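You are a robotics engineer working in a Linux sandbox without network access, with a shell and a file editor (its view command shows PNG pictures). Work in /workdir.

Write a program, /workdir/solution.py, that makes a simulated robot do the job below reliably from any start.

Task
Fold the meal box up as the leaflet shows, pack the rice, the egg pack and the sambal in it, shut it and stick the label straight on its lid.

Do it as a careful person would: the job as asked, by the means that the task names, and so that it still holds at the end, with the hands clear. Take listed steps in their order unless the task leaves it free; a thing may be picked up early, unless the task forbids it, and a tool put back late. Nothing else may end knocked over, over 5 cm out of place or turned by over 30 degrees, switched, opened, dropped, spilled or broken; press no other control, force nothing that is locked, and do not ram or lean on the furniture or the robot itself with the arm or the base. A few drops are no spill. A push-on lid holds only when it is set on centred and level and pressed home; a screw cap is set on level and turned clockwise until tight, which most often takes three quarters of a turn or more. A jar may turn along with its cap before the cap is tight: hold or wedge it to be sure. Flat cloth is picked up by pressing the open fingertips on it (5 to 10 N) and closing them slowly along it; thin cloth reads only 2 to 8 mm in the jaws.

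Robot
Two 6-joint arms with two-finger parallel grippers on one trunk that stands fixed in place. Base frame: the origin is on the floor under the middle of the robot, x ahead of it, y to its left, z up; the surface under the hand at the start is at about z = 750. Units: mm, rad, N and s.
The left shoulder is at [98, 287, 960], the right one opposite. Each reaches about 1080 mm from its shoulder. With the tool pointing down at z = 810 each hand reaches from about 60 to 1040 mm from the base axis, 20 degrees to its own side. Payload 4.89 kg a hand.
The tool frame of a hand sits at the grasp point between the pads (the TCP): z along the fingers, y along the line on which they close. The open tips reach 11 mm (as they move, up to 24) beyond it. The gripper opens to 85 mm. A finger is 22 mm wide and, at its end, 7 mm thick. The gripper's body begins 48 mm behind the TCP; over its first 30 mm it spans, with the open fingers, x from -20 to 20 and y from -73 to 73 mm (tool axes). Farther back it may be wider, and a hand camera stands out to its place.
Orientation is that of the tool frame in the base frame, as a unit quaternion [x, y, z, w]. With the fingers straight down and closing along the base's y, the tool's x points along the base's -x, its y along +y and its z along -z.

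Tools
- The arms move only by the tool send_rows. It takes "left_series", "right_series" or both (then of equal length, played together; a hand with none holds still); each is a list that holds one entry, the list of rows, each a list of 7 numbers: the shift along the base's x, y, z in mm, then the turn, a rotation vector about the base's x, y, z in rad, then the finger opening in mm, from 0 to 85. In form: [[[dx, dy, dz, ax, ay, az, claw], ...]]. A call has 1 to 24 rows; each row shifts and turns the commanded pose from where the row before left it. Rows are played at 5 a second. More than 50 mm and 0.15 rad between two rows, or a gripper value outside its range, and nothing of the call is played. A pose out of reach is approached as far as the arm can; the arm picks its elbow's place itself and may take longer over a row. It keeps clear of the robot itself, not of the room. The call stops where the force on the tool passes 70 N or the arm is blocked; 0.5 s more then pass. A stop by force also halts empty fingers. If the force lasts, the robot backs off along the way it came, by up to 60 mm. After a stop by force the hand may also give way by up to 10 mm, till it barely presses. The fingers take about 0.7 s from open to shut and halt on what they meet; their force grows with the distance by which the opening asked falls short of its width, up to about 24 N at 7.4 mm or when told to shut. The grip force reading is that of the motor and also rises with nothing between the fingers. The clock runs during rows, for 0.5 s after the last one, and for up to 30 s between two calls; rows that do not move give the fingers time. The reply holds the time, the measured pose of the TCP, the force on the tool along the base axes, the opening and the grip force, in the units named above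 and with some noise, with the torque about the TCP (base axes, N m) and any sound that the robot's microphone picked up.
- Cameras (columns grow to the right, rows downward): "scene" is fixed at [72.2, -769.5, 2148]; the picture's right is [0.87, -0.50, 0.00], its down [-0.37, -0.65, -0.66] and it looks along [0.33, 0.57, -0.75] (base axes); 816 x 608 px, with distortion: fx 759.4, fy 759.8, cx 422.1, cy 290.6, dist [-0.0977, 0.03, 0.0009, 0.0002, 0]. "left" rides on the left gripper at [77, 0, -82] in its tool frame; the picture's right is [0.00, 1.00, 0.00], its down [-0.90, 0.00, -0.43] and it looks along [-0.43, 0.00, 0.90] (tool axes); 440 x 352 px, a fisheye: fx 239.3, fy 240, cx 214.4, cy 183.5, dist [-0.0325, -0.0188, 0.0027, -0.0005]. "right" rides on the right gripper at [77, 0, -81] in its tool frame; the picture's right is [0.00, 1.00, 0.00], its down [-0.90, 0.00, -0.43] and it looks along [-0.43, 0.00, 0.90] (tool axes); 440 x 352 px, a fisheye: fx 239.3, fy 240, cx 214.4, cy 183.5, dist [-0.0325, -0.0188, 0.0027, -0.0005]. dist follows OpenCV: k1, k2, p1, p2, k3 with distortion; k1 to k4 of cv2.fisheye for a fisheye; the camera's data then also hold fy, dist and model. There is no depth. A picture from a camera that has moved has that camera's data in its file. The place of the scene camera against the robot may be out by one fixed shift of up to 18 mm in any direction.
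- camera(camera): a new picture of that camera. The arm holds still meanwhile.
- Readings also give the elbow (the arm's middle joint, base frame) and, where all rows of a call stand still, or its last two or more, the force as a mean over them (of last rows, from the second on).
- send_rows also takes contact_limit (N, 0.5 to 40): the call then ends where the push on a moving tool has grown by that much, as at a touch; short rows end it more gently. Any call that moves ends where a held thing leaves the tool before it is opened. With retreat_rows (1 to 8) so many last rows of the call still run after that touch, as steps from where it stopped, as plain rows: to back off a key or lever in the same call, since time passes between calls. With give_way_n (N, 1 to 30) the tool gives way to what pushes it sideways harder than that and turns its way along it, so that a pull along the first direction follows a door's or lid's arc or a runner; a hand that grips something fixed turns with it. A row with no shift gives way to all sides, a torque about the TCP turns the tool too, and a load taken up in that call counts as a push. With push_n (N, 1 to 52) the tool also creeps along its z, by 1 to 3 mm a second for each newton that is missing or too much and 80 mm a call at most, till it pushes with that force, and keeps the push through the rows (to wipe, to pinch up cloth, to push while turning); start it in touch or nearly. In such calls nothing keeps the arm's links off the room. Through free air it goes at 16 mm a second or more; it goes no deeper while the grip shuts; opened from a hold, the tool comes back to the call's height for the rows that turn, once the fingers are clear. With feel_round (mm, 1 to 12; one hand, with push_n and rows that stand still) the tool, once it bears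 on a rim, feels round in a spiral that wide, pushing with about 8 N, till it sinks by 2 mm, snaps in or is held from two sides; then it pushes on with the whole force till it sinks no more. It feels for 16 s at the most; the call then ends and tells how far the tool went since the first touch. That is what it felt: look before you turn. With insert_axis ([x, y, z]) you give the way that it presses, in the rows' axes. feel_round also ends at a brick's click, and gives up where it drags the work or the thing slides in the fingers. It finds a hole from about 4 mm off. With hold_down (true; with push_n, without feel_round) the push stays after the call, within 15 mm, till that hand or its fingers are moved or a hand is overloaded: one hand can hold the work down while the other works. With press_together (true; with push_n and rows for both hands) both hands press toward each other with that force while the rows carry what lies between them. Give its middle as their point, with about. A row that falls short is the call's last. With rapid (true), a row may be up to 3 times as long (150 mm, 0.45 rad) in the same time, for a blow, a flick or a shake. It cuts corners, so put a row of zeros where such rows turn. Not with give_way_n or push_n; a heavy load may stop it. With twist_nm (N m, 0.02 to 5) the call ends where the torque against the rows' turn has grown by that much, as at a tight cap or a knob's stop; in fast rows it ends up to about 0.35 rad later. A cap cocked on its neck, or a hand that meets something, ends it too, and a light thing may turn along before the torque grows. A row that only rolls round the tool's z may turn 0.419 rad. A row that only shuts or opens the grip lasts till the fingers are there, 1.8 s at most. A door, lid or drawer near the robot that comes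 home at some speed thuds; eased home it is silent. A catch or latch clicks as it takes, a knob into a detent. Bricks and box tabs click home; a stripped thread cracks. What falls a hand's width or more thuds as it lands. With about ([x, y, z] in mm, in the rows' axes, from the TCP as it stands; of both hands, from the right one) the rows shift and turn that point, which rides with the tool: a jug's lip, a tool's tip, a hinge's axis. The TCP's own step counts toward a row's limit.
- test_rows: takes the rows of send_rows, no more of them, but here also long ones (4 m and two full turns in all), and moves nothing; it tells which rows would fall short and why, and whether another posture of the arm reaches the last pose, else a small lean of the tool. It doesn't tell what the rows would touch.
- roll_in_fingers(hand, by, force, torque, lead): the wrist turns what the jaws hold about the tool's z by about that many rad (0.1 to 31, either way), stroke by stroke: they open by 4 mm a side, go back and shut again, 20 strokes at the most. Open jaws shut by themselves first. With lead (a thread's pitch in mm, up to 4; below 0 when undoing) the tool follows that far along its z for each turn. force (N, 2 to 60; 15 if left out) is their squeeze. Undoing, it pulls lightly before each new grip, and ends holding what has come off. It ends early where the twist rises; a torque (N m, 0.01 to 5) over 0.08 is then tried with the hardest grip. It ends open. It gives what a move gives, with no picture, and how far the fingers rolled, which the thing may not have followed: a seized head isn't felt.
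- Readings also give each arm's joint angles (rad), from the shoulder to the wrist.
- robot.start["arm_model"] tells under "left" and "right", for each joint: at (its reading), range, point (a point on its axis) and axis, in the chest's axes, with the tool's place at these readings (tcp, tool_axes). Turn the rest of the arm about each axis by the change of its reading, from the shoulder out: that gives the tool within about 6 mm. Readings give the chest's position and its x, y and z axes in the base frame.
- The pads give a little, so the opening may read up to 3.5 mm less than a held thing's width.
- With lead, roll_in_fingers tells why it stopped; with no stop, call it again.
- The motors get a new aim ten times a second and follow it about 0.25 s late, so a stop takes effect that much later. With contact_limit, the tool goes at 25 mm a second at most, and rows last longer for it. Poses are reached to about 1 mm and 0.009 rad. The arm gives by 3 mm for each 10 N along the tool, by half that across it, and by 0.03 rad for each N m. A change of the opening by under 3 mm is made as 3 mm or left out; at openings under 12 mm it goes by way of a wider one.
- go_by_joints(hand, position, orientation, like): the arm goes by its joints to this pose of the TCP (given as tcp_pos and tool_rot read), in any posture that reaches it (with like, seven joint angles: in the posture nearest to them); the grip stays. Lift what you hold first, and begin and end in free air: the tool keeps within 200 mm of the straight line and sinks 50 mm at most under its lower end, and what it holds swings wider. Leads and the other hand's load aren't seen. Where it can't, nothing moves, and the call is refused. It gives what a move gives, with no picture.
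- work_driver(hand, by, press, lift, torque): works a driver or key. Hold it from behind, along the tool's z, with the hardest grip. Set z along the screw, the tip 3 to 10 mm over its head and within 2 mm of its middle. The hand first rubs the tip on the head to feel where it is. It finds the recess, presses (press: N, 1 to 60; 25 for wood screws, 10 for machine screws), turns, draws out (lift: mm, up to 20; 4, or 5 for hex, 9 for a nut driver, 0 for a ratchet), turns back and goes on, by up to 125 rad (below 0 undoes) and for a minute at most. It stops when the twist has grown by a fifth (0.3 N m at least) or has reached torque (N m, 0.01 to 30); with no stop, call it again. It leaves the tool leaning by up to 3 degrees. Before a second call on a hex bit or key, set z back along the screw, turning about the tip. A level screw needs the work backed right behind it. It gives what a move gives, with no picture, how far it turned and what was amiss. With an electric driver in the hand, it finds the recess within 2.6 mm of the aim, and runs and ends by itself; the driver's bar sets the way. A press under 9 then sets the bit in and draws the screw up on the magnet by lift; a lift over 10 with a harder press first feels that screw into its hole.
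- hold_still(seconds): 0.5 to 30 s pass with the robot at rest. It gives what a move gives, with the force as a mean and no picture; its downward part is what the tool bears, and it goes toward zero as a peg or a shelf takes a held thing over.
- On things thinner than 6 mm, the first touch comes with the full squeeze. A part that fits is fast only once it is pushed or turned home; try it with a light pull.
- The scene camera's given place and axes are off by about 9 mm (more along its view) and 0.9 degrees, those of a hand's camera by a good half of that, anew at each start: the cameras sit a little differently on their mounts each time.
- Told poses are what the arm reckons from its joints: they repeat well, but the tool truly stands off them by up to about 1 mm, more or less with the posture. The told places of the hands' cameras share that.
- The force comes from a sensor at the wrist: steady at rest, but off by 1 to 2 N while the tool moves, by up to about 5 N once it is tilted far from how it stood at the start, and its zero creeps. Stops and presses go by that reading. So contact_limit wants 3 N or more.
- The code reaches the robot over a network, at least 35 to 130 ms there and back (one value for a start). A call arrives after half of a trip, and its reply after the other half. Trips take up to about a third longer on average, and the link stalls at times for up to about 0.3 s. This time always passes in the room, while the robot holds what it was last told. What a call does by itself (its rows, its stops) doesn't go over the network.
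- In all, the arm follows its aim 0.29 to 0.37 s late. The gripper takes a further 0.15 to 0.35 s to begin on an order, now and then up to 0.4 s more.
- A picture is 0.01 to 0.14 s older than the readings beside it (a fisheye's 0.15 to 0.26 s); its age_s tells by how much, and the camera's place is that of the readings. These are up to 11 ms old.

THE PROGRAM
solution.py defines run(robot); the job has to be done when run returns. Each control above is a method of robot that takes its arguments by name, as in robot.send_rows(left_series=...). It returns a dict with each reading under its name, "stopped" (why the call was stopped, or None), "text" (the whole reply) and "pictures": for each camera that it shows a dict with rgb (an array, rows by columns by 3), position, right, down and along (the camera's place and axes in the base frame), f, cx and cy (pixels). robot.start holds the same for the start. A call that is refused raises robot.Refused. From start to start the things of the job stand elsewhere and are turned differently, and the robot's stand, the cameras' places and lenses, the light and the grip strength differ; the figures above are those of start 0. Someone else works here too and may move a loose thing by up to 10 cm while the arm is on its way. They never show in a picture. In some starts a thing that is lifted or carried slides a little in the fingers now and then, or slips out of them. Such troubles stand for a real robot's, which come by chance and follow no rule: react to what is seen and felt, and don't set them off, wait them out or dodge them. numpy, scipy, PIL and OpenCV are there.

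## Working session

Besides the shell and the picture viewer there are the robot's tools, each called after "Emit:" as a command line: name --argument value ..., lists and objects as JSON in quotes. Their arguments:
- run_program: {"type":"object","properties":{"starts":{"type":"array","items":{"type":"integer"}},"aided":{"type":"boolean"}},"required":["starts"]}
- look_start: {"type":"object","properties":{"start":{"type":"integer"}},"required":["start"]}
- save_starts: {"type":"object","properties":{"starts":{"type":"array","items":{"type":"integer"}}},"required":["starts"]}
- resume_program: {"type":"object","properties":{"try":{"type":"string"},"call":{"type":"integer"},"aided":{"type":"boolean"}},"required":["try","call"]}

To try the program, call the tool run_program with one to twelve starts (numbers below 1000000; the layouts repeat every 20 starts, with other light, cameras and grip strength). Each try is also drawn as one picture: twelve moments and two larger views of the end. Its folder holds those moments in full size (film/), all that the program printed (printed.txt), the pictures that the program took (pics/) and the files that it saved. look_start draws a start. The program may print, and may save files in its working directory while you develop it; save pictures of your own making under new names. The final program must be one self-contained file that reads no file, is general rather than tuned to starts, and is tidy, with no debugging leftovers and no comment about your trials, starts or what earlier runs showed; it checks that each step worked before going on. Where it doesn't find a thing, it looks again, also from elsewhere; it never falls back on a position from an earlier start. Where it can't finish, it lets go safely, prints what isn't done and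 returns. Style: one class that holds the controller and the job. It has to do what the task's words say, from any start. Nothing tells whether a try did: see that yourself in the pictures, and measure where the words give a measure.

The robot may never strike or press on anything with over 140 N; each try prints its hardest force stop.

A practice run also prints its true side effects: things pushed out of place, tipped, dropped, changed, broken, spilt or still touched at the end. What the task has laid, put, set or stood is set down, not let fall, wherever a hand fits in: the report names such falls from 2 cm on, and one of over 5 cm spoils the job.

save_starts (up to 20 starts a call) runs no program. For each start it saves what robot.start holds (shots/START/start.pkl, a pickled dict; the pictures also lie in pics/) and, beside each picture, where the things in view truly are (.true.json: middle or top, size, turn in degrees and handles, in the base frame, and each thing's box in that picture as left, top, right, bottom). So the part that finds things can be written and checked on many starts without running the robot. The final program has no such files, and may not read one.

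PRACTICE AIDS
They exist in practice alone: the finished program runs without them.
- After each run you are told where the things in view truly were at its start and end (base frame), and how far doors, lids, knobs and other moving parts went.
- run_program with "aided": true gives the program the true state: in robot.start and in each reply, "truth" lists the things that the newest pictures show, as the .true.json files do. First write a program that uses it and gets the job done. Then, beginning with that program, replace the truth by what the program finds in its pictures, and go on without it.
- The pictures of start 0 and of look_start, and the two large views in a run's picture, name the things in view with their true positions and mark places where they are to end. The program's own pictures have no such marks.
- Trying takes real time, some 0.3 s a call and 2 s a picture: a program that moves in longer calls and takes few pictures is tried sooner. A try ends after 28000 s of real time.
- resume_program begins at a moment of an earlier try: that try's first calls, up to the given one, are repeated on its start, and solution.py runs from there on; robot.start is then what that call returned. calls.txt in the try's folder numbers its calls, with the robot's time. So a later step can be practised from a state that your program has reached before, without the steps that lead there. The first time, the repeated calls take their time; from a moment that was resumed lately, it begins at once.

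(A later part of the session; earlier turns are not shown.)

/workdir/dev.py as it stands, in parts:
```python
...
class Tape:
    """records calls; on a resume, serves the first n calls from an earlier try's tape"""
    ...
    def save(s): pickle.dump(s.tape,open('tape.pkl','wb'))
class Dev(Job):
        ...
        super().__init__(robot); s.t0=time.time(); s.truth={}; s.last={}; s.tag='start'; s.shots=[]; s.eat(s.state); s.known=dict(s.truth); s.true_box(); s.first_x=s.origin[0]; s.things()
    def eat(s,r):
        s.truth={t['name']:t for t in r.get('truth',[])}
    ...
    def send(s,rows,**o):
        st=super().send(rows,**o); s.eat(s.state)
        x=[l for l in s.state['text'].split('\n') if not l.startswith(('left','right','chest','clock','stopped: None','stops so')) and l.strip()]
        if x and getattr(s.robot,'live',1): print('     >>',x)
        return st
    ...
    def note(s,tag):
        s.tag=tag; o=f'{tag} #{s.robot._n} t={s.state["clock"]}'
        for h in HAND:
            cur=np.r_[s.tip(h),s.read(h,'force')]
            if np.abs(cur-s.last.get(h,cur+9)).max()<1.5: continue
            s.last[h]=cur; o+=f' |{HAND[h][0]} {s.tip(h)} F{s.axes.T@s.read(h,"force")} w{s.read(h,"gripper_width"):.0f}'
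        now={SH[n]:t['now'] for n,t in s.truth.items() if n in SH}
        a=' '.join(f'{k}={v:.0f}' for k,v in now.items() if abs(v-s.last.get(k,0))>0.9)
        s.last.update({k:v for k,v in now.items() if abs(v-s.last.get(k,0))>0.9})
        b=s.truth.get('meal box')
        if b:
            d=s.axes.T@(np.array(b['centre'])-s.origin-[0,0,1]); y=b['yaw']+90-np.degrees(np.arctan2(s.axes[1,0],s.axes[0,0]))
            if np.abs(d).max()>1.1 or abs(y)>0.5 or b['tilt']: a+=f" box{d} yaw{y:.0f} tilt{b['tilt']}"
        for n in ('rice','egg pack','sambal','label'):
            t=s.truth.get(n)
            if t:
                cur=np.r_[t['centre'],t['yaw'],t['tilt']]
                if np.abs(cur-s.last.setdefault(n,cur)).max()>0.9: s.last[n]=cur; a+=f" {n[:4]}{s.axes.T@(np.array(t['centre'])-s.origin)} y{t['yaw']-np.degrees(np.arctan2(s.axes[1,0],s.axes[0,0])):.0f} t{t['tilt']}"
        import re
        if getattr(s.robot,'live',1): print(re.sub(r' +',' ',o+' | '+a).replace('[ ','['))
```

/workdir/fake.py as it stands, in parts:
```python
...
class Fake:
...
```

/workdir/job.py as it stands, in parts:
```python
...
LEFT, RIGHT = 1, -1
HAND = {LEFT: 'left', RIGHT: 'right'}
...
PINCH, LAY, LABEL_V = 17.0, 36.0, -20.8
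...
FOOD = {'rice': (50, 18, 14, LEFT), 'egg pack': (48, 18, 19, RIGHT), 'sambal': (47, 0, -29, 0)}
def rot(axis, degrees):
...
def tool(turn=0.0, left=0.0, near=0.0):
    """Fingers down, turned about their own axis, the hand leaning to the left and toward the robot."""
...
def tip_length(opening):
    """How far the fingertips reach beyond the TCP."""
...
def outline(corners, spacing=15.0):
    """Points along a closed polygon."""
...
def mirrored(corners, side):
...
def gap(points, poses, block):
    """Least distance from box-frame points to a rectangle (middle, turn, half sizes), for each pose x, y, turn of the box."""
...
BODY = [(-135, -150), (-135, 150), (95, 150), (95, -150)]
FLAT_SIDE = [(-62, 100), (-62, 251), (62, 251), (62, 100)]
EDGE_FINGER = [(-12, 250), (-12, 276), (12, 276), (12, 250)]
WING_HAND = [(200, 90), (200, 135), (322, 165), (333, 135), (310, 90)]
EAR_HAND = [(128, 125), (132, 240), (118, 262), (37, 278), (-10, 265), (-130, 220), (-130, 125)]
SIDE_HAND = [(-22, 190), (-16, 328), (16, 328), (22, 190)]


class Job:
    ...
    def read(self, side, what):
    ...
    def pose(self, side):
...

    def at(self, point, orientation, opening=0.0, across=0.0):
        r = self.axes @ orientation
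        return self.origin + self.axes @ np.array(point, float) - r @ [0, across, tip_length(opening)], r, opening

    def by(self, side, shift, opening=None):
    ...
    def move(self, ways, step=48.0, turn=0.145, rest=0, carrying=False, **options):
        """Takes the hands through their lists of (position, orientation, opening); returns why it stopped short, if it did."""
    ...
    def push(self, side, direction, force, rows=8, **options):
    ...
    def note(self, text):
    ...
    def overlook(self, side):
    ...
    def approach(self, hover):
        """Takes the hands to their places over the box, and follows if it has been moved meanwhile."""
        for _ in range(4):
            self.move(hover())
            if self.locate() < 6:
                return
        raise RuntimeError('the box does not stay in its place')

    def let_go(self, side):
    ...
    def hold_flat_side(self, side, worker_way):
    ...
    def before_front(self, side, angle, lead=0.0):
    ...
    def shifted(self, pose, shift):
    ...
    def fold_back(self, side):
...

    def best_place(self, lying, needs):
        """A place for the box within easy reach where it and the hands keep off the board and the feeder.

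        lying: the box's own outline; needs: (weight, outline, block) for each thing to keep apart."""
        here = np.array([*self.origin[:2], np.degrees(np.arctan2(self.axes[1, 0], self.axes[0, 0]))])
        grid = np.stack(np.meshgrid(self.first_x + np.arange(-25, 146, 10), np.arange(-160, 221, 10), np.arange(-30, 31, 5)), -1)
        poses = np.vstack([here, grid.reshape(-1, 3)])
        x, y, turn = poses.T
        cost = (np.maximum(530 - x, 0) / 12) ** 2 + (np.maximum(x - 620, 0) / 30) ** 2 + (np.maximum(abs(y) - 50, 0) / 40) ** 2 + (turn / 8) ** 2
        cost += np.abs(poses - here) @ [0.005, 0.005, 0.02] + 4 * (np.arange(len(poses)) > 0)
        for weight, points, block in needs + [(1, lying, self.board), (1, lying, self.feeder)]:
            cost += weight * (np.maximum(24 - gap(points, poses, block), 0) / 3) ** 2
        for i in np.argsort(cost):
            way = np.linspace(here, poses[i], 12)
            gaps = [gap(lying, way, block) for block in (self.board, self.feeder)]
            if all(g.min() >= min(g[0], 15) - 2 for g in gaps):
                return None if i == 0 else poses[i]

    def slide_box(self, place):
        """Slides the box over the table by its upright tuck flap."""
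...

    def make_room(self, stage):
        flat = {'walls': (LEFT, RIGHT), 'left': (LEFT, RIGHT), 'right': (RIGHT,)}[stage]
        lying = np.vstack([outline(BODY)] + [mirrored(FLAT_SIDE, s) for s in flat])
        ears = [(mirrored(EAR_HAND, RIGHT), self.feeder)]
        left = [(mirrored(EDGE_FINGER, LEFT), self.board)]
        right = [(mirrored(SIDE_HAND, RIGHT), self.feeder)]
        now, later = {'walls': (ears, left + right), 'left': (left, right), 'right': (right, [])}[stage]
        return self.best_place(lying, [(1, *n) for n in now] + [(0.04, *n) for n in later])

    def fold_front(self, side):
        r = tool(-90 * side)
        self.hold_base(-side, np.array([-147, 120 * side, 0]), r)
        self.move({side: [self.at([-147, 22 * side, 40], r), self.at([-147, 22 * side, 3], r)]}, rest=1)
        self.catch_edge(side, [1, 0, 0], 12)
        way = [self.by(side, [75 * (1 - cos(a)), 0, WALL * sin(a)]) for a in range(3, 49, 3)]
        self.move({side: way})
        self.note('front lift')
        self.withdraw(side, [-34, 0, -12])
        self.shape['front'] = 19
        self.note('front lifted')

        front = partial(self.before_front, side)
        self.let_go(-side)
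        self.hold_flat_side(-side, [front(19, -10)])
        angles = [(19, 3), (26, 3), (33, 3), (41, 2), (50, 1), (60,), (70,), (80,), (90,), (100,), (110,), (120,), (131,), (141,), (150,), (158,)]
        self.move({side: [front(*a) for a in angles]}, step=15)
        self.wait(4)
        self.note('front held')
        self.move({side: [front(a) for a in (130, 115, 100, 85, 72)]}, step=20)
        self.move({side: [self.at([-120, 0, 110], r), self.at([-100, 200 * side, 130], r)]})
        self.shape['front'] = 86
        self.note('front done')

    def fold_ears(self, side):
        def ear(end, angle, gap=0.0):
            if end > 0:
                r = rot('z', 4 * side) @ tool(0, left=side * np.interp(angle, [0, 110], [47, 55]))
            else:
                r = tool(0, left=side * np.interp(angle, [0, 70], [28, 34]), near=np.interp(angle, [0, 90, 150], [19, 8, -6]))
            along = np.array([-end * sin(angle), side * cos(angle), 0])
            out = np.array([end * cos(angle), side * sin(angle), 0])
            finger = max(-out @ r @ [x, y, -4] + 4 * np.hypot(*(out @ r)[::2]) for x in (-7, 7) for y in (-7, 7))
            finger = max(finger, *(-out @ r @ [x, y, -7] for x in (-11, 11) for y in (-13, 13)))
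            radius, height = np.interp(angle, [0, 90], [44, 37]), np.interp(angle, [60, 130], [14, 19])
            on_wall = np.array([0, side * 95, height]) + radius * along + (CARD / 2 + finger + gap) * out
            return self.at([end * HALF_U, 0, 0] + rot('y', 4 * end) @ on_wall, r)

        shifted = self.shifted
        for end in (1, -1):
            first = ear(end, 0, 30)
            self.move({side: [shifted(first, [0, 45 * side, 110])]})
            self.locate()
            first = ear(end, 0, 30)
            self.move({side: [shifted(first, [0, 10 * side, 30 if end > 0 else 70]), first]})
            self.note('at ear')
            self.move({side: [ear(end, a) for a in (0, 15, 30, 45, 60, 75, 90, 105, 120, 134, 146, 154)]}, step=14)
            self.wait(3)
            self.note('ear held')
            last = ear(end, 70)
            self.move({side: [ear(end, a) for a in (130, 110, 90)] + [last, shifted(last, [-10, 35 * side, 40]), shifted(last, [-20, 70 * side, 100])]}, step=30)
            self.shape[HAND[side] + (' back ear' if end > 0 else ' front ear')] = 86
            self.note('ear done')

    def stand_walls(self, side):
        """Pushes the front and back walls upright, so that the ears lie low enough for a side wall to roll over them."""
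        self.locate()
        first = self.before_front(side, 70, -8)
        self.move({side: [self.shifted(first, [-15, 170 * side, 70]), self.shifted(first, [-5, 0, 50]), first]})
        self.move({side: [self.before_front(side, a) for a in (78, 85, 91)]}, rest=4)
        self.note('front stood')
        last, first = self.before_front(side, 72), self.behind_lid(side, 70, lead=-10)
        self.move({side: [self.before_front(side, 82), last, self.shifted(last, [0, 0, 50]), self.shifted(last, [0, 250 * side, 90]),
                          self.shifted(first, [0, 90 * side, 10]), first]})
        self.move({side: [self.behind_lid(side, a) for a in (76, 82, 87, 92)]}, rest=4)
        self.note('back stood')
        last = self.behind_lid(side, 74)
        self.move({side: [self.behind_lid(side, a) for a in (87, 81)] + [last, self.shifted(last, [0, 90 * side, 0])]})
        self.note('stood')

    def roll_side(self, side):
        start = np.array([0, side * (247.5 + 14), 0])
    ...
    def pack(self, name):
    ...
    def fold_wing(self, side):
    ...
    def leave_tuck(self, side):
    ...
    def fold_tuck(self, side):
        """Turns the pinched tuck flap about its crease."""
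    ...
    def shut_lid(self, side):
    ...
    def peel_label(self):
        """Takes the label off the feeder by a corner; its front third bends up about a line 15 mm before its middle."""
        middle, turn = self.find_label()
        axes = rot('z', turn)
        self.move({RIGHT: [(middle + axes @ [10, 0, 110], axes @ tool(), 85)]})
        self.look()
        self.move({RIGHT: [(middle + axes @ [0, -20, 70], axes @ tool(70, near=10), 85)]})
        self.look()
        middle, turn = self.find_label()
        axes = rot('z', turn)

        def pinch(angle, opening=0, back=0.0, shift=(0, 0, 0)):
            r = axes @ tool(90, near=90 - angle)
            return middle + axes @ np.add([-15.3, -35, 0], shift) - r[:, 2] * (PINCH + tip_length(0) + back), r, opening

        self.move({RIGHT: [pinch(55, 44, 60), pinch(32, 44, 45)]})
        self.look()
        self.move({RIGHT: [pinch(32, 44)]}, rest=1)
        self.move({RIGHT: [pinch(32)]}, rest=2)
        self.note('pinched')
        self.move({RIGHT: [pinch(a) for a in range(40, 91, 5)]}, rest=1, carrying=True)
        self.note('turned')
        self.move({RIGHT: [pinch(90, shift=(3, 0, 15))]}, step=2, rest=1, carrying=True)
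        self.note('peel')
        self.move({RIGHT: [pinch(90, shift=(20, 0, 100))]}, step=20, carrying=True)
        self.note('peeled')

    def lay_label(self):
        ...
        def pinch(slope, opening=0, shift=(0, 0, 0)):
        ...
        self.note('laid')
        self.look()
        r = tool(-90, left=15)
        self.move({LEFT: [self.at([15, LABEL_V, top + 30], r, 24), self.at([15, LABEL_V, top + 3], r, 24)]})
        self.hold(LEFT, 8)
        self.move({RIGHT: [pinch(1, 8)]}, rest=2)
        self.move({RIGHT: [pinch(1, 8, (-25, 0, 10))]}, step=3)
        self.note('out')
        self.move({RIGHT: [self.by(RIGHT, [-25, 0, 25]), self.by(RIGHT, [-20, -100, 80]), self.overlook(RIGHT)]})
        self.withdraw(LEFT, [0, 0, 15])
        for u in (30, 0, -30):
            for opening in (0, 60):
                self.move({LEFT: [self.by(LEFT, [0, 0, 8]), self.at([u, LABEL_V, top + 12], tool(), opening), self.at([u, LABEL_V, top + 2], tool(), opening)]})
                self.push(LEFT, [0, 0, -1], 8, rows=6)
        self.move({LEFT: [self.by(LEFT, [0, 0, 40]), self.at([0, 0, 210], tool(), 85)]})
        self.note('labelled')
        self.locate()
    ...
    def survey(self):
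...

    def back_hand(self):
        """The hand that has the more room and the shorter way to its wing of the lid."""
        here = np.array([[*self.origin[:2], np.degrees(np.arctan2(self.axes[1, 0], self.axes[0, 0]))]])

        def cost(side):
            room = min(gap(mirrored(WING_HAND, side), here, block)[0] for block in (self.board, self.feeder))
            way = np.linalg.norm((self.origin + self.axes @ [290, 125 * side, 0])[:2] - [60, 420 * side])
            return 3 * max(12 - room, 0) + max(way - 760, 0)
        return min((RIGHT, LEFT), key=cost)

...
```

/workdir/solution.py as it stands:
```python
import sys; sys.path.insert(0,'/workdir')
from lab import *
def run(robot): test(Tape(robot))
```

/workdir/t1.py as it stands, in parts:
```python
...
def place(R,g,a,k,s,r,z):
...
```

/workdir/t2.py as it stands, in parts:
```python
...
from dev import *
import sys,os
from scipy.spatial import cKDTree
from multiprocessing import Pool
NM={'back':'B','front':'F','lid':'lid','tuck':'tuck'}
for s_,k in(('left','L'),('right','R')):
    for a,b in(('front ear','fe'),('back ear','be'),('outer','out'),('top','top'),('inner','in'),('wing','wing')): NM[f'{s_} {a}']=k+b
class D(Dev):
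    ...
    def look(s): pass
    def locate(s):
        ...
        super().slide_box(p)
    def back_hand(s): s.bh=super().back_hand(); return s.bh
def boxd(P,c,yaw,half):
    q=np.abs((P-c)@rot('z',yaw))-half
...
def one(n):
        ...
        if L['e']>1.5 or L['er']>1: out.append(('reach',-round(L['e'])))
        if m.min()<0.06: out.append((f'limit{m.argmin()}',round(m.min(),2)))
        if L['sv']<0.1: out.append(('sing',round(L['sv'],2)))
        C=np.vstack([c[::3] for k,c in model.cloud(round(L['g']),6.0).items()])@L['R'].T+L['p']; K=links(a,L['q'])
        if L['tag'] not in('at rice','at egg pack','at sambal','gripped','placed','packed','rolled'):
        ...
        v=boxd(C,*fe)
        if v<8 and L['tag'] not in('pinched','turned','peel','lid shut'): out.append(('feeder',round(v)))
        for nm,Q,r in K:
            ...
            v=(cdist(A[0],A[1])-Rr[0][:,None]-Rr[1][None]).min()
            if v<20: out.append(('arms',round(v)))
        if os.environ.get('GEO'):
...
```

```bash
cd /workdir; python - <<'E'
s=open('job.py').read()
def rep(a,b,n=1):
    global s
    assert s.count(a)==n,(a,s.count(a)); s=s.replace(a,b)
rep("""SIDE_HAND = [(-22, 190), (-16, 328), (16, 328), (22, 190)]
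""","""EAR_KNUCKLE = [(128, 125), (130, 255), (100, 278), (20, 280), (0, 250), (0, 125)]
SIDE_HAND = [(-24, 190), (-22, 338), (22, 338), (24, 190)]
EAR_WRIST = (-187, 257)
SHOULDER = (60, 420)
""")
rep("def best_place(self, lying, needs):","def best_place(self, lying, needs, wrists):")
rep("""lying: the box's own outline; needs: (weight, outline, block) for each thing to keep apart.\"\"\"
        here = np.array([*self.origin[:2], np.degrees(np.arctan2(self.axes[1, 0], self.axes[0, 0]))])
""","""lying: the box's own outline; needs: (weight, outline, block) for each thing to keep apart;
        wrists: (weight, side) for each arm that must not come too near its shoulder at the ears.\"\"\"
        here = self.place()
""")
rep("""        cost = (np.maximum(530 - x, 0) / 12) ** 2 + (np.maximum(x - 620, 0) / 30) ** 2 + (np.maximum(abs(y) - 50, 0) / 40) ** 2 + (turn / 8) ** 2
        cost += np.abs(poses - here) @ [0.005, 0.005, 0.02] + 4 * (np.arange(len(poses)) > 0)
""","""        cost = (np.maximum(520 - x, 0) / 15) ** 2 + (np.maximum(x - 620, 0) / 30) ** 2 + (np.maximum(abs(y) - 50, 0) / 40) ** 2 + (turn / 7) ** 2
        cost += np.abs(poses - here) @ [0.005, 0.005, 0.02] + 7 * (np.arange(len(poses)) > 0)
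        for weight, side in wrists:
            shoulder = (np.multiply(SHOULDER, [1, side]), 0, (0, 0))
            cost += weight * (np.maximum(310 - gap(np.array([EAR_WRIST]) * [1, side], poses, shoulder), 0) / 8) ** 2
""")
a=s.index("    def make_room"); b=s.index("    def fold_front")
s=s[:a]+'''    def make_room(self, stage):
        """Slides the box to where the given stage, and if possible the later ones, can be done."""
        stages = {'right ears': (mirrored(EAR_HAND, RIGHT), self.feeder), 'left ears': (mirrored(EAR_KNUCKLE, LEFT), self.board),
                  'left side': (mirrored(EDGE_FINGER, LEFT), self.board), 'right side': (mirrored(SIDE_HAND, RIGHT), self.feeder)}
        weights = {name: 1 if name == stage else 0.03 for name in list(stages)[list(stages).index(stage):]}
        flat = (RIGHT,) if stage == 'right side' else (LEFT, RIGHT)
        lying = np.vstack([outline(BODY)] + [mirrored(FLAT_SIDE, s) for s in flat])
        self.slide_box(self.best_place(lying, [(w, *stages[name]) for name, w in weights.items()],
                                       [(weights.get(HAND[s] + ' ears', 0), s) for s in HAND]))

'''+s[b:]
rep("""        self.move({side: [self.at([-120, 0, 110], r), self.at([-100, 200 * side, 130], r)]})
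        self.shape['front'] = 86
        self.note('front done')
""","""        self.move({side: [self.at([-120, 0, 110], r)]})
        self.shape['front'] = 86
        self.let_go(-side)
        self.move({side: [self.at([-100, 200 * side, 130], r), self.overlook(side)], -side: [self.by(-side, [0, 0, 110]), self.overlook(-side)]})
        self.note('front done')
        self.locate()
""")
rep("""        shifted = self.shifted
        for end in (1, -1):
""","""        shifted = self.shifted
        self.hold_flat_side(-side, [self.overlook(side)])
        for end in (1, -1):
""")
rep("""            self.note('ear done')
""","""            self.note('ear done')
        self.clear_off(-side)

    def clear_off(self, holder):
        self.let_go(holder)
        self.move({s: [self.by(s, [0, 20 * s, 80]), self.overlook(s)] for s in HAND})
        self.locate()
""")
rep("""        self.locate()
        first = self.before_front(side, 70, -8)
""","""        self.hold_flat_side(-side, [self.overlook(side)])
        first = self.before_front(side, 70, -8)
""")
rep("""        self.note('stood')
""","""        self.note('stood')
        self.clear_off(-side)
""")
a=s.index("        self.move({RIGHT: [pinch(55, 44, 60)"); b=s.index("        self.note('turned')")
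s=s[:a]+'''        self.move({RIGHT: [pinch(55, 30, (-22, 0, 35))]})
        self.look()
        self.move({RIGHT: [pinch(55, 30, (-22, 0, -16)), (*pinch(55, 30, (-2, 0, -16)), 7), (*pinch(55, 30), 5)]}, rest=1)
        self.note('scooped')
        self.move({RIGHT: [pinch(55)]}, rest=2)
        self.note('pinched')
        self.move({RIGHT: [pinch(a) for a in range(60, 91, 5)]}, rest=1, carrying=True)
'''+s[b:]
rep("""        def pinch(angle, opening=0, back=0.0, shift=(0, 0, 0)):
            r = axes @ tool(90, near=90 - angle)
            return middle + axes @ np.add([-15.3, -35, 0], shift) - r[:, 2] * (PINCH + tip_length(0) + back), r, opening""",
"""        def pinch(angle, opening=0, shift=(0, 0, 0)):
            r = axes @ tool(90, near=90 - angle)
            return middle + axes @ np.add([-15.3, -35, 0], shift) - r[:, 2] * (PINCH + tip_length(0)), r, opening""")
a=s.index("    def back_hand"); 
s=s[:a]+'''    def wing_trouble(self, side):
        """How far a hand lacks room or reach at its wing of the flat lid."""
        room = min(gap(mirrored(WING_HAND, side), self.place()[None], block)[0] for block in (self.board, self.feeder))
        way = np.linalg.norm((self.origin + self.axes @ [290, 125 * side, 0])[:2] - np.multiply(SHOULDER, [1, side]))
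        return 3 * max(12 - room, 0) + max(way - 800, 0)

    def turn_blank(self):
        """Pushes the left side flap toward the robot, which swings the lid away from the feeder."""
        start, r = np.array([76, 205, 0]), tool(-90)
        self.approach(lambda: {LEFT: [self.at(start + [0, 0, 110], r)]})
        self.move({LEFT: [self.at(start + [0, 0, 3], r)]}, rest=1)
        self.push(LEFT, [0, 0, -1], 3, rows=6)
        self.move({LEFT: [self.by(LEFT, [-75, 0, 0])]}, step=6, rest=1, push_n=3)
        self.note('blank pushed')
        self.aim[LEFT] = self.pose(LEFT)
        self.move({LEFT: [self.by(LEFT, [8, 0, 3]), self.by(LEFT, [10, 0, 80]), self.overlook(LEFT)]})
        self.locate()
        self.note('blank turned')

    def work(self):
        self.survey()
        for _ in range(3):
            if min(map(self.wing_trouble, HAND)) > 15:
                self.turn_blank()
        self.fold_back(min((RIGHT, LEFT), key=self.wing_trouble))
        self.make_room('right ears')
        self.fold_front(RIGHT)
        self.fold_ears(RIGHT)
        self.make_room('left ears')
        self.fold_ears(LEFT)
        self.stand_walls(LEFT)
        for side in HAND:
            self.make_room(HAND[side] + ' side')
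            self.roll_side(side)
        for name in FOOD:
            self.pack(name)
        self.fold_wing(LEFT)
        self.leave_tuck(RIGHT)
        self.fold_wing(RIGHT)
        self.fold_tuck(LEFT)
        self.shut_lid(LEFT)
        self.peel_label()
        self.lay_label()
'''
rep("""    def at(self, point""","""    def place(self):
        return np.array([*self.origin[:2], np.degrees(np.arctan2(self.axes[1, 0], self.axes[0, 0]))])

    def at(self, point""")
open('job.py','w').write(s)
t=open('t2.py').read()
t=t.replace("    def back_hand(s): s.bh=super().back_hand(); return s.bh\n","""    def fold_back(s,side): s.bh=(side,[round(s.wing_trouble(x)) for x in (1,-1)],getattr(s,'turns',0)); super().fold_back(side)
    def turn_blank(s):
        super().turn_blank(); s.turns=getattr(s,'turns',0)+1
        c=s.origin+s.axes@[70,0,0]; c=c+s.axes@[-19,0,0]; s.axes=s.axes@rot('z',11); s.origin=c-s.axes@[70,0,0]
""")
t=t.replace("if v<20: out.append(('arms'","if v<4: out.append(('arms'").replace("'pinched','turned','peel','lid shut'","'scooped','pinched','turned','peel','lid shut'")
open('t2.py','w').write(t)
E
python t2.py
```

```text
0 t=490 calls=231 back=(1, [0, 35], 0) [[490, 40, -5], [510, 0, 0]]
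    
1 t=494 calls=231 back=(1, [0, 7], 0) [[520, -20, -25], [510, -40, -10]]
    side held>r:feeder 5
2 t=496 calls=231 back=(-1, [14, 0], 0) [[511, 20, -15], [521, -10, -5]]
    multiprocessing.pool.RemoteTraceback: 
"""
Traceback (most recent call last):
  File "/workdir/t2.py", line 30, in one
    f=Fake(n); d=D(f); f.job=d; d.work(); T=f.T; seen={}
                                ~~~~~~^^
  File "/workdir/job.py", line 694, in work
    self.turn_blank()
    ~~~~~~~~~~~~~~~^^
  File "/workdir/t2.py", line 20, in turn_blank
    super().turn_blank(); s.turns=getattr(s,'turns',0)+1
    ~~~~~~~~~~~~~~~~~~^^
  File "/workdir/job.py", line 683, in turn_blank
    self.move({LEFT: [self.by(LEFT, [-75, 0, 0])]}, step=6, rest=1, push_n=3)
    ~~~~~~~~~^^^^^^^^^^^^^^^^^^^^^^^^^^^^^^^^^^^^^^^^^^^^^^^^^^^^^^^^^^^^^^^^
  File "/workdir/job.py", line 140, in move
    stopped = self.send({s: r[i:i + 24] for s, r in rows.items()}, **options)
  File "/workdir/dev.py", line 54, in send
    st=super().send(rows,**o); s.eat(s.state)
  File "/workdir/job.py", line 122, in send
    self.state = self.robot.send_rows(**{HAND[s] + '_series': [r] for s, r in rows.items()}, **options)
                 ~~~~~~~~~~~~~~~~~~~~^^^^^^^^^^^^^^^^^^^^^^^^^^^^^^^^^^^^^^^^^^^^^^^^^^^^^^^^^^^^^^^^^^
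  File "/workdir/fake.py", line 24, in send_rows
    if push_n and i==0: c[0]=c[0]+np.array(insert_axis)*(3.2 if insert_axis[2] else 6.8)
                                                                ~~~~~~~~~~~^^^
TypeError: 'NoneType' object is not subscriptable
"""

The above exception was the direct cause of the following exception:

Traceback (most recent call last):
  File "/workdir/t2.py", line 69, in <module>
    for r in p.imap(one,[int(a) for a in sys.argv[1:]] or range(20)): print(r,flush=True)
             ~~~~~~^^^^^^^^^^^^^^^^^^^^^^^^^^^^^^^^^^^^^^^^^^^^^^^^^
TypeError: 'NoneType' object is not subscriptable
```

```bash
cd /workdir; sed -i 's/if push_n and i==0:/if push_n and insert_axis and i==0:/' fake.py; python t2.py
```

```text
0 t=490 calls=231 back=(1, [0, 35], 0) [[490, 40, -5], [510, 0, 0]]
    
1 t=494 calls=231 back=(1, [0, 7], 0) [[520, -20, -25], [510, -40, -10]]
    side held>r:feeder 5
2 t=496 calls=231 back=(-1, [14, 0], 0) [[511, 20, -15], [521, -10, -5]]
    
3 t=526 calls=246 back=(1, [30, 98], 3) [[617, 80, -20], [617, 50, -5]]
    
4 t=485 calls=224 back=(1, [0, 82], 0) [[524, 40, 0]]
    
5 t=485 calls=224 back=(1, [4, 125], 0) [[570, 40, 0]]
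    
6 t=510 calls=245 back=(-1, [0, 0], 0) [[507, 10, 25], [477, 0, 30], [517, 10, 25], [567, 30, 15]]
    ear done>r:feeder 1; at ear>r:feeder 5; ear held>l:limit2 0; ear held>l:reach -28; ear done>l:reach -29; ear done>l:limit2 0; lid shut>r:limit2 0.03
7 t=509 calls=245 back=(-1, [8, 0], 0) [[511, -70, 25], [501, -120, 30], [491, -60, 15], [521, -50, -10]]
    
8 t=494 calls=231 back=(1, [0, 31], 0) [[510, 50, -5], [510, 10, -5]]
    
9 t=492 calls=231 back=(1, [0, 86], 0) [[676, 0, 5], [626, 40, 0]]
    
10 t=493 calls=231 back=(-1, [13, 0], 0) [[513, 70, -5], [523, 40, -5]]
    
11 t=524 calls=248 back=(-1, [47, 0], 2) [[480, -100, 15], [530, -110, -10], [500, -100, 0]]
    out>r:limit2 0.02
12 t=477 calls=217 back=(-1, [46, 0], 0) None
    
13 t=507 calls=238 back=(-1, [0, 0], 0) [[509, 120, 30], [419, 40, -20], [509, 40, -10]]
    
14 t=523 calls=246 back=(1, [0, 90], 3) [[521, -10, 10], [521, -70, 0]]
    back lifted 2>r:feeder -7; back held>r:feeder 0
15 t=486 calls=224 back=(1, [0, 63], 0) [[521, 30, 0]]
    
16 t=492 calls=231 back=(-1, [190, 0], 0) [[597, -80, -10], [597, -20, 0]]
    side lifted>l:board 8; side lifted>r:feeder 4
17 t=490 calls=231 back=(-1, [0, 0], 0) [[494, 30, 0], [514, 0, -5]]
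    
18 t=514 calls=241 back=(1, [0, 95], 2) [[636, -40, -15], [626, 20, 0]]
    
19 t=540 calls=254 back=(1, [0, 18], 3) [[609, -70, 10], [519, -70, -10], [519, -10, 0]]
    side lifted>l:board 8; side lifted>r:feeder 7
```

```bash
cd /workdir; python - <<'E'
s=open('job.py').read()
def rep(a,b,n=1):
    global s
    assert s.count(a)==n,(a,s.count(a)); s=s.replace(a,b)
rep("EAR_WRIST = (-187, 257)","EAR_WRISTS = [(-187, 230), (-10, 365)]")
rep("np.array([EAR_WRIST]) * [1, side]","np.array(EAR_WRISTS) * [1, side]")
rep("WING_HAND = ","WING_FINGER = [(225, 100), (225, 140), (262, 150), (275, 115)]\nWING_HAND = ")
rep("""        room = min(gap(mirrored(WING_HAND, side), self.place()[None], block)[0] for block in (self.board, self.feeder))
""","""        room = min(gap(mirrored(hand, side), self.place()[None], block)[0] for hand, block in ((WING_FINGER, self.board), (WING_HAND, self.feeder)))
""")
rep("max(way - 800, 0)","max(way - 820, 0)")
rep("np.interp(angle, [0, 70], [28, 34]), near=np.interp(angle, [0, 90, 150], [19, 8, -6])","np.interp(angle, [0, 70], [20, 34]), near=np.interp(angle, [0, 90, 150], [16, 8, -6])")
rep("""            first = ear(end, 0, 30)
            self.move({side: [shifted(first, [0, 45 * side, 110])]})
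            self.locate()
            first = ear(end, 0, 30)
""","""            self.move({side: [shifted(ear(end, 0, 25), [0, (25 + 20 * end) * side, 110])]})
            self.locate()
            first = ear(end, 0, 25)
""")
rep("shifted(last, [-20, 70 * side, 100])","shifted(last, [-15, 45 * side, 100])")
open('job.py','w').write(s)
E
python t2.py; GEO=1 python t2.py 12
```

```text
0 t=480 calls=224 back=(1, [0, 15], 0) [[500, 0, -10]]
    
1 t=492 calls=231 back=(1, [0, 7], 0) [[500, -20, -20], [510, -40, -10]]
    
2 t=495 calls=231 back=(-1, [0, 0], 0) [[511, 20, -15], [521, -10, -5]]
    
3 t=525 calls=246 back=(1, [10, 78], 3) [[617, 80, -20], [617, 50, -5]]
    
4 t=484 calls=224 back=(1, [0, 62], 0) [[524, 40, 0]]
    
5 t=484 calls=224 back=(1, [0, 105], 0) [[570, 40, 0]]
    
6 t=509 calls=245 back=(-1, [0, 0], 0) [[507, 10, 25], [487, 0, 30], [517, 10, 25], [567, 30, 15]]
    ear held>l:limit2 0.05; lid shut>r:limit2 0.03
7 t=508 calls=245 back=(-1, [0, 0], 0) [[511, -70, 25], [501, -120, 30], [491, -60, 15], [521, -50, -10]]
    
8 t=493 calls=231 back=(1, [0, 11], 0) [[510, 50, -5], [510, 10, -5]]
    
9 t=491 calls=231 back=(1, [0, 66], 0) [[676, 0, 5], [626, 40, 0]]
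    
10 t=492 calls=231 back=(-1, [0, 0], 0) [[513, 70, -5], [523, 40, -5]]
    
11 t=522 calls=248 back=(-1, [27, 0], 2) [[550, -110, -30], [530, -110, -10], [500, -100, 0]]
    out>r:limit2 0.02
12 t=476 calls=217 back=(-1, [26, 0], 0) None
    
13 t=506 calls=238 back=(-1, [0, 0], 0) [[509, 120, 30], [419, 40, -20], [509, 40, -10]]
    
14 t=511 calls=241 back=(1, [0, 80], 2) [[521, -10, 10], [521, -70, 0]]
    back lifted 2>r:feeder -2; back held>r:feeder 1
15 t=485 calls=224 back=(1, [0, 43], 0) [[521, 30, 0]]
    
16 t=492 calls=231 back=(-1, [170, 0], 0) [[597, -80, -10], [597, -20, 0]]
    side lifted>l:board 8; side lifted>r:feeder 4
17 t=489 calls=231 back=(-1, [0, 0], 0) [[494, 30, 0], [514, 0, -5]]
    
18 t=503 calls=236 back=(1, [14, 67], 1) [[656, -40, -15], [626, 20, 0]]
    
19 t=528 calls=248 back=(1, [0, 12], 2) [[609, -70, 10], [519, -70, -10], [519, -10, 0]]
    side lifted>l:board 8; side lifted>r:feeder 7
12 t=476 calls=217 back=(-1, [26, 0], 0) None
    at ear>r:link+/Rfe 0.2; at ear>r:foll+/Rfe -1.3; at ear>r:coup+/Rfe 0; at ear>l:link-/Lfe 0.2; at ear>l:foll-/Lfe -1.3; at ear>l:coup-/Lfe 0; side lifted>l:coup+/Lin -0.8; side lifted>l:foll+/Lin -0.9; holder gone>l:link+/Lfe 0.9; holder gone>l:link+/Lbe 2.8; down>l:link+/Lfe 0.8; down>l:link+/Lbe 2.6; side lifted>r:coup-/Rin -0.8; side lifted>r:foll-/Rin -0.9; rolled over>r:box/Rwing 2.7; holder gone>r:link-/Rfe 0.9; holder gone>r:link-/Rbe 2.4; down>r:link-/Rbe 0.8; down>r:link-/Rfe 0.9; packed>r:foll+/tuck 2.6; wing done>l:foll-/tuck 2.6; wing done>l:foll+/tuck 0.7; lid>l:link-/tuck -1.2; lid>l:foll+/tuck -1.2; lid>l:link+/tuck -1.2; lid>l:palm/tuck -1.2; lid>l:coup+/tuck -1.2; lid>l:drv+/tuck -0.3; lid pressed>l:coup+/tuck -1.3; lid pressed>l:drv+/tuck 2.3; lid pressed>l:foll+/tuck -0.4
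```

```bash
cd /workdir; cat > t9.py <<'E'
from fake import *
from dev import *
for n in range(20):
    f=Fake(n); d=Dev(f); o=[]
    for side in (1,-1):
        o+=[round(gap(mirrored(h, side), d.place()[None], b)[0]) for h,b in ((WING_FINGER,d.board),(WING_HAND,d.feeder))]+[round(np.linalg.norm((d.origin + d.axes @ [290, 125 * side, 0])[:2] - np.multiply(SHOULDER, [1, side])))]
    print(n,o)
E
python t9.py; git -C /workdir status 2>/dev/null | head -1; diff <(grep -n "left=side \* np.interp(angle, \[0, 70\]" job.py) <(grep -n "left=side \* np.interp(angle, \[0, 70\]" job_052.py)
```

```text
0 [30, 345, 762, 260, 102, 835]
1 [185, 254, 780, 427, 10, 650]
2 [180, 290, 814, 431, 57, 713]
3 [288, 206, 971, 462, -22, 813]
4 [47, 437, 777, 295, 222, 882]
5 [51, 430, 804, 301, 229, 925]
6 [48, 409, 690, 286, 186, 744]
7 [18, 415, 692, 269, 181, 659]
8 [28, 393, 777, 280, 173, 831]
9 [181, 448, 786, 411, 252, 886]
10 [195, 301, 813, 430, 46, 716]
11 [346, 194, 945, 469, -36, 605]
12 [224, 302, 846, 443, 60, 787]
13 [96, 348, 679, 340, 116, 728]
14 [0, 400, 717, 243, 198, 902]
15 [135, 373, 795, 388, 159, 863]
16 [291, 348, 990, 454, 101, 750]
17 [135, 393, 692, 367, 176, 753]
18 [200, 405, 892, 426, 189, 872]
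19 [-2, 520, 597, 221, 342, 840]
1c1
< 358:                r = tool(0, left=side * np.interp(angle, [0, 70], [20, 34]), near=np.interp(angle, [0, 90, 150], [16, 8, -6]))
---
> 322:                r = tool(0, left=side * np.interp(angle, [0, 70], [28, 34]), near=np.interp(angle, [0, 90, 150], [19, 8, -6]))
```

```bash
cd /workdir; python - <<'E'
s=open('job.py').read()
def rep(a,b,n=1):
    global s
    assert s.count(a)==n,(a,s.count(a)); s=s.replace(a,b)
rep("[(225, 100), (225, 140), (262, 150), (275, 115)]","[(225, 105), (225, 135), (252, 141), (266, 118)]")
rep("3 * max(12 - room, 0) + max(way - 820, 0)","3 * max(8 - room, 0) + max(way - 800, 0) / 5")
rep("self.wing_trouble, HAND)) > 15","self.wing_trouble, HAND)) > 16")
rep("[20, 34]), near=np.interp(angle, [0, 90, 150], [16, 8, -6])","[28, 34]), near=np.interp(angle, [0, 90, 150], [19, 8, -6])")
rep("(-187, 230)","(-187, 250)")
open('job.py','w').write(s)
E
python t2.py 3 6 7 11 13 14 18 19; GEO=1 python t2.py 12 | cut -c1-300
```

```text
3 t=504 calls=236 back=(-1, [26, 14], 1) [[617, 80, -20], [617, 50, -5]]
    base held>r:feeder 8; back lift>r:feeder 8; edge again>r:feeder 8
6 t=508 calls=245 back=(-1, [0, 0], 0) [[507, 10, 25], [487, 0, 30], [517, 10, 25], [567, 30, 15]]
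    ear done>r:feeder 3; ear held>l:limit2 0.05; lid shut>r:limit2 0.03
7 t=508 calls=245 back=(-1, [0, 0], 0) [[511, -70, 25], [501, -120, 30], [491, -60, 15], [521, -50, -10]]
    
11 t=522 calls=248 back=(-1, [9, 0], 2) [[480, -100, 15], [530, -110, -10], [500, -100, 0]]
    out>r:limit2 0.02
13 t=505 calls=238 back=(-1, [0, 0], 0) [[509, 120, 30], [419, 40, -20], [509, 40, -10]]
    
14 t=490 calls=231 back=(1, [0, 20], 0) [[521, -10, 10], [521, -70, 0]]
    
18 t=490 calls=231 back=(-1, [18, 14], 0) [[616, -50, -10], [616, 20, 0]]
    
19 t=507 calls=238 back=(1, [0, 8], 0) [[609, -70, 10], [519, -70, -10], [519, -10, 0]]
    side lifted>l:board 8; side lifted>r:feeder 7
12 t=475 calls=217 back=(-1, [9, 0], 0) None
    at ear>r:foll+/Rfe -0.9; at ear>r:link+/Rfe -0.3; at ear>r:coup+/Rfe -0.4; at ear>r:link-/Rfe 2.9; at ear>l:foll-/Lfe -0.9; at ear>l:link-/Lfe -0.3; at ear>l:coup-/Lfe -0.4; at ear>l:link+/Lfe 2.9; side lifted>l:coup+/Lin -0.8; side lifted>l:foll+/Lin -0.9; holder gone>l:link+/Lfe 0.9; holder go
```

```bash
cd /workdir; python - <<'E'
s=open('job.py').read()
def rep(a,b,n=1):
    global s
    assert s.count(a)==n,(a,s.count(a)); s=s.replace(a,b)
rep("self.by(RIGHT, [-20, -100, 80])","self.by(RIGHT, [0, -100, 80])")
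rep("""'right side': (mirrored(SIDE_HAND, RIGHT), self.feeder)}""","""'right side': (mirrored(SIDE_HAND, RIGHT), self.feeder),
                  'packing': (mirrored(EDGE_FINGER, RIGHT), self.feeder)}""")
rep("flat = (RIGHT,) if stage == 'right side' else (LEFT, RIGHT)","flat = {'right side': (RIGHT,), 'packing': ()}.get(stage, (LEFT, RIGHT))")
rep("""        for name in FOOD:
            self.pack(name)
""","""        self.make_room('packing')
        for name in FOOD:
            self.pack(name)
""")
open('job.py','w').write(s)
s=open('dev.py').read()
s=s.replace("print('     >>',x)","s.log('     >> '+str(x))").replace("print(re.sub(r' +',' ',o+' | '+a).replace('[ ','['))","s.log(re.sub(r' +',' ',o+' | '+a).replace('[ ','['))")
s=s.replace("    def eat(s,r):","    def log(s,t):\n        with open('log.txt','a') as f: f.write(t+'\\n')\n    def eat(s,r):")
s+='''
def drive(robot,body,cls=None,tr=None,n=0):
    import traceback
    t=Tape(robot,tr,n); d=(cls or Dev)(t)
    try: body(d)
    except Exception: d.log(traceback.format_exc()); print('EXC at',d.tag,traceback.format_exc()[-200:])
    finally:
        t.save(); pickle.dump(d.shots,open('shots.pkl','wb')); print('last:',d.tag,'real',round(time.time()-d.t0))
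'''
open('dev.py','w').write(s)
open('solution.py','w').write('''import sys
sys.path.insert(0,'/workdir')
from dev import *
def run(robot):
    drive(robot,lambda d:d.work())
''')
E
python t2.py 6 11 | cut -c1-300; cat lab.py | head -5; df -h /workdir | tail -1; du -sh runs
```

```text
6 t=508 calls=245 back=(-1, [0, 0], 0) [[507, 10, 25], [487, 0, 30], [517, 10, 25], [567, 30, 15]]
    ear done>r:feeder 3; ear held>l:limit2 0.05; lid shut>r:limit2 0.03
11 t=522 calls=248 back=(-1, [9, 0], 2) [[480, -100, 15], [530, -110, -10], [500, -100, 0]]
    
from dev import *
def test(robot):
    d=Dev(robot); side=RIGHT
    d.move({LEFT:[d.by(LEFT,[0,0,10])]})
    for force,(du,dv,dt) in ((6,(-30,20,15)),(12,(0,30,10)),(20,(30,-30,-10)),(10,(-20,20,12))):
/dev/vda        252G  2.3G   79G   3% /
832M	runs
```

Emit:
run_program --starts '[0,1,3,6,7,9,11,13,14,16,18,19]' --aided true

```text
start 0: the program ran to its end; ended at 569 s after 365 calls; force stops 0; side effects: meal label is still touched; picture: runs/054_start0/film.png
truly, at the start (base frame, mm): meal box middle [505.0, 119.0, 751.0], turned -92.0 degrees; rice middle [712.0, 333.0, 768.0], turned 15.0 degrees; meal box inside top [509.0, 119.0, 753.0], turned -92.0 degrees; egg pack middle [690.0, 415.0, 768.0], turned 15.0 degrees; sambal middle [670.0, 493.0, 767.0], turned 15.0 degrees; label middle [673.0, -202.0, 825.0], turned -94.0 degrees; meal box right back ear middle [596.0, -6.0, 751.0], turned to 0.0 degrees (shut 90.0, open 0.0); meal box right outer wall middle [500.0, -16.0, 751.0], turned to -0.0 degrees (shut 90.0, open 0.0); meal box right wall top middle [499.0, -56.0, 751.0], turned to 0.0 degrees (shut 90.0, open 0.0); meal box right inner wall middle [498.0, -95.0,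 751.0], turned to 0.0 degrees (shut 90.0, open 0.0); meal board middle [689.0, 420.0, 765.0], turned 15.0 degrees; meal box right lid wing middle [693.0, -2.0, 751.0], turned to 0.0 degrees (shut 90.0, open 0.0); meal box left inner wall middle [512.0, 333.0, 751.0], turned to 0.0 degrees (shut 90.0, open 0.0); meal box back wall middle [602.0, 116.0, 751.0], turned to -0.0 degrees (shut 90.0, open 0.0); meal box right front ear middle [405.0, 0.0, 751.0], turned to -0.0 degrees (shut 90.0, open 0.0); meal box left wall top middle [511.0, 294.0, 751.0], turned to 0.0 degrees (shut 90.0, open 0.0)
truly, at the end (base frame, mm): meal box middle [504.0, 122.0, 751.0], turned -88.0 degrees; rice middle [515.0, 175.0, 763.0], turned 1.0 degrees; meal box inside top [508.0, 122.0, 753.0], turned -88.0 degrees; egg pack middle [526.0, 69.0, 763.0], turned 3.0 degrees; sambal middle [475.0, 109.0, 762.0], turned 2.0 degrees; label middle [454.0, -106.0, 942.0], turned -15.0 degrees; meal box right wall top middle [508.0, 27.0, 825.0], turned to 86.7 degrees (shut 90.0, open 0.0); meal box front wall middle [442.0, 120.0, 788.0], turned to 87.8 degrees (shut 90.0, open 0.0); meal box right inner wall middle [507.0, 31.0, 789.0], turned to 92.7 degrees (shut 90.0, open 0.0); meal box right outer wall middle [508.0, 24.0, 788.0], turned to 89.6 degrees (shut 90.0, open 0.0); meal box right front ear middle [473.0, 26.0, 788.0], turned to 89.5 degrees (shut 90.0, open 0.0); meal box left front ear middle [465.0, 224.0, 788.0], turned to 73.1 degrees (shut 90.0, open 0.0); meal box back wall middle [601.0, 126.0, 752.0], turned to 0.0 degrees (shut 90.0, open 0.0); meal box left outer wall middle [499.0, 257.0, 752.0], turned to 0.0 degrees (shut 90.0, open 0.0); meal box right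 back ear middle [604.0, 4.0, 752.0], turned to 0.7 degrees (shut 90.0, open 0.0); meal box left back ear middle [595.0, 248.0, 752.0], turned to 0.3 degrees (shut 90.0, open 0.0)
truly, parts that move: meal box right back ear turns from 90 (shut) to 0 (open) degrees: 0 at the start, 0 to 0.8 on the way, 0.7 at the end; meal box right outer wall turns from 90 (shut) to 0 (open) degrees: -0 at the start, -0.1 to 90.4 on the way, 89.6 at the end; meal box right wall top turns from 90 (shut) to 0 (open) degrees: 0 at the start, -0.7 to 87.7 on the way, 86.7 at the end; meal box right inner wall turns from 90 (shut) to 0 (open) degrees: 0 at the start, 0 to 137.6 on the way, 92.7 at the end; meal box right lid wing turns from 90 (shut) to 0 (open) degrees: 0 at the start, 0 to 0.8 on the way, 0.7 at the end; meal box left inner wall turns from 90 (shut) to 0 (open) degrees: 0 at the start, 0 to 0.2 on the way, 0.2 at the end; meal box back wall turns from 90 (shut) to 0 (open) degrees: -0 at the start, -0 to -0 on the way, 0 at the end; meal box right front ear turns from 90 (shut) to 0 (open) degrees: -0 at the start, -27.8 to 153 on the way, 89.5 at the end
last: labelled real 1556

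start 1: the program ran to its end; ended at 585 s after 362 calls; force stops 0; side effects: none; picture: runs/054_start1/film.png
truly, at the start (base frame, mm): meal box middle [425.0, -20.0, 751.0], turned -104.0 degrees; rice middle [581.0, 323.0, 768.0], turned -95.0 degrees; meal box inside top [429.0, -20.0, 753.0], turned -104.0 degrees; egg pack middle [666.0, 315.0, 768.0], turned -95.0 degrees; sambal middle [745.0, 307.0, 767.0], turned -95.0 degrees; label middle [609.0, -349.0, 825.0], turned -59.0 degrees; meal box right back ear middle [489.0, -161.0, 751.0], turned to 0.0 degrees (shut 90.0, open 0.0); meal box right lid wing middle [585.0, -176.0, 751.0], turned to 0.0 degrees (shut 90.0, open 0.0); meal board middle [671.0, 314.0, 765.0], turned -95.0 degrees; label feeder middle [640.0, -330.0, 787.0], turned -59.0 degrees; meal box back wall middle [519.0, -42.0, 751.0], turned to -0.0 degrees (shut 90.0, open 0.0); meal box lid middle [612.0, -65.0, 751.0], turned to -0.0 degrees (shut 90.0, open 0.0); meal box right outer wall middle [393.0, -151.0, 751.0], turned to -0.0 degrees (shut 90.0, open 0.0); meal box right wall top middle [384.0, -189.0, 751.0], turned to 0.0 degrees (shut 90.0, open 0.0); meal box right inner wall middle [374.0, -228.0, 751.0], turned to 0.0 degrees (shut 90.0, open 0.0); meal box tuck flap middle [701.0, -87.0, 751.0], turned to -0.0 degrees (shut 90.0, open 0.0)
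truly, at the end (base frame, mm): label middle [507.0, -61.0, 824.0], turned -102.0 degrees; meal box lid middle [510.0, -38.0, 822.0], turned to 91.5 degrees (shut 90.0, open 0.0); meal box left wall top middle [524.0, 56.0, 824.0], turned to 90.7 degrees (shut 90.0, open 0.0); meal box right wall top middle [494.0, -132.0, 824.0], turned to 93.1 degrees (shut 90.0, open 0.0); meal box tuck flap middle [452.0, -29.0, 787.0], turned to 88.1 degrees (shut 90.0, open 0.0); meal box front wall middle [449.0, -29.0, 788.0], turned to 89.4 degrees (shut 90.0, open 0.0); meal box right lid wing middle [497.0, -125.0, 795.0], turned to 89.2 degrees (shut 90.0, open 0.0); meal box left inner wall middle [523.0, 52.0, 788.0], turned to 88.8 degrees (shut 90.0, open 0.0); meal box right inner wall middle [495.0, -128.0, 788.0], turned to 86.3 degrees (shut 90.0, open 0.0); meal box left outer wall middle [524.0, 59.0, 788.0], turned to 89.6 degrees (shut 90.0, open 0.0); meal box right outer wall middle [494.0, -135.0, 788.0], turned to 89.6 degrees (shut 90.0, open 0.0); label feeder middle [641.0, -331.0, 787.0], turned -59.0 degrees; meal box leaflet middle [925.0, -73.0, 883.0], turned -82.0 degrees; meal board middle [671.0, 314.0, 765.0], turned -95.0 degrees
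truly, parts that move: meal box right back ear turns from 90 (shut) to 0 (open) degrees: 0 at the start, -48.9 to 151.1 on the way, 89.6 at the end; meal box right lid wing turns from 90 (shut) to 0 (open) degrees: 0 at the start, 0 to 149 on the way, 89.2 at the end; meal box back wall turns from 90 (shut) to 0 (open) degrees: -0 at the start, -0 to 154.1 on the way, 90.8 at the end; meal box lid turns from 90 (shut) to 0 (open) degrees: -0 at the start, -2 to 91.5 on the way, 91.5 at the end; meal box right outer wall turns from 90 (shut) to 0 (open) degrees: -0 at the start, -0 to 90.3 on the way, 89.6 at the end; meal box right wall top turns from 90 (shut) to 0 (open) degrees: 0 at the start, -0.7 to 94.2 on the way, 93.1 at the end; meal box right inner wall turns from 90 (shut) to 0 (open) degrees: 0 at the start, 0 to 137 on the way, 86.3 at the end; meal box tuck flap turns from 90 (shut) to 0 (open) degrees: -0 at the start, -0.8 to 122.3 on the way, 88.1 at the end
last: labelled real 1695

start 3: the program ran to its end; ended at 575 s after 381 calls; force stops 0; side effects: none; picture: runs/054_start3/film.png
truly, at the start (base frame, mm): meal box middle [642.0, 77.0, 751.0], turned -119.0 degrees; rice middle [561.0, 445.0, 768.0], turned -101.0 degrees; meal box inside top [646.0, 75.0, 753.0], turned -119.0 degrees; egg pack middle [645.0, 429.0, 768.0], turned -101.0 degrees; sambal middle [723.0, 414.0, 767.0], turned -101.0 degrees; label middle [739.0, -235.0, 825.0], turned -75.0 degrees; meal board middle [650.0, 428.0, 765.0], turned -101.0 degrees; meal box right wall top middle [558.0, -76.0, 751.0], turned to 0.0 degrees (shut 90.0, open 0.0); meal box right outer wall middle [577.0, -41.0, 751.0], turned to -0.0 degrees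 (shut 90.0, open 0.0); meal box right inner wall middle [539.0, -111.0, 751.0], turned to 0.0 degrees (shut 90.0, open 0.0); meal box right front ear middle [500.0, 16.0, 751.0], turned to -0.0 degrees (shut 90.0, open 0.0); meal box right back ear middle [667.0, -76.0, 751.0], turned to 0.0 degrees (shut 90.0, open 0.0); meal box front wall middle [558.0, 124.0, 751.0], turned to 0.0 degrees (shut 90.0, open 0.0); meal box back wall middle [727.0, 30.0, 751.0], turned to -0.0 degrees (shut 90.0, open 0.0); meal box right lid wing middle [756.0, -116.0, 751.0], turned to 0.0 degrees (shut 90.0, open 0.0); meal box left front ear middle [618.0, 230.0, 751.0], turned to -0.0 degrees (shut 90.0, open 0.0)
truly, at the end (base frame, mm): meal box middle [621.0, 86.0, 751.0], turned -109.0 degrees; rice middle [561.0, 445.0, 768.0], turned -101.0 degrees; meal box inside top [624.0, 85.0, 753.0], turned -109.0 degrees; egg pack middle [645.0, 429.0, 768.0], turned -101.0 degrees; sambal middle [723.0, 414.0, 767.0], turned -101.0 degrees; label middle [621.0, 50.0, 753.0], turned -105.0 degrees; meal box left wall top middle [651.0, 177.0, 825.0], turned to 89.6 degrees (shut 90.0, open 0.0); meal box right wall top middle [590.0, -4.0, 825.0], turned to 86.6 degrees (shut 90.0, open 0.0); meal box front wall middle [563.0, 106.0, 788.0], turned to 89.3 degrees (shut 90.0, open 0.0); meal box left inner wall middle [650.0, 173.0, 789.0], turned to 89.8 degrees (shut 90.0, open 0.0); meal box left outer wall middle [652.0, 180.0, 788.0], turned to 89.6 degrees (shut 90.0, open 0.0); meal box right inner wall middle [592.0, 0.0, 789.0], turned to 92.8 degrees (shut 90.0, open 0.0); meal box right outer wall middle [589.0, -7.0, 788.0], turned to 89.6 degrees (shut 90.0, open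 0.0); meal box back wall middle [713.0, 55.0, 752.0], turned to 0.0 degrees (shut 90.0, open 0.0); meal box left back ear middle [750.0, 172.0, 752.0], turned to 0.6 degrees (shut 90.0, open 0.0); meal box right back ear middle [672.0, -60.0, 752.0], turned to 0.5 degrees (shut 90.0, open 0.0)
truly, parts that move: meal box right wall top turns from 90 (shut) to 0 (open) degrees: 0 at the start, -0.9 to 89.1 on the way, 86.6 at the end; meal box right outer wall turns from 90 (shut) to 0 (open) degrees: -0 at the start, -0 to 90.4 on the way, 89.6 at the end; meal box right inner wall turns from 90 (shut) to 0 (open) degrees: 0 at the start, 0 to 137 on the way, 92.8 at the end; meal box right front ear turns from 90 (shut) to 0 (open) degrees: -0 at the start, -27 to 152.8 on the way, 89.5 at the end; meal box right back ear turns from 90 (shut) to 0 (open) degrees: 0 at the start, 0 to 0.5 on the way, 0.5 at the end; meal box front wall turns from 90 (shut) to 0 (open) degrees: 0 at the start, 0 to 148 on the way, 89.3 at the end; meal box back wall turns from 90 (shut) to 0 (open) degrees: -0 at the start, -0 to -0 on the way, 0 at the end; meal box right lid wing turns from 90 (shut) to 0 (open) degrees: 0 at the start, 0 to 0.4 on the way, 0.4 at the end
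last: labelled real 1641

start 6: the program ran to its end; ended at 608 s after 396 calls; force stops 1, the hardest at 70 N; side effects: none; picture: runs/054_start6/film.png
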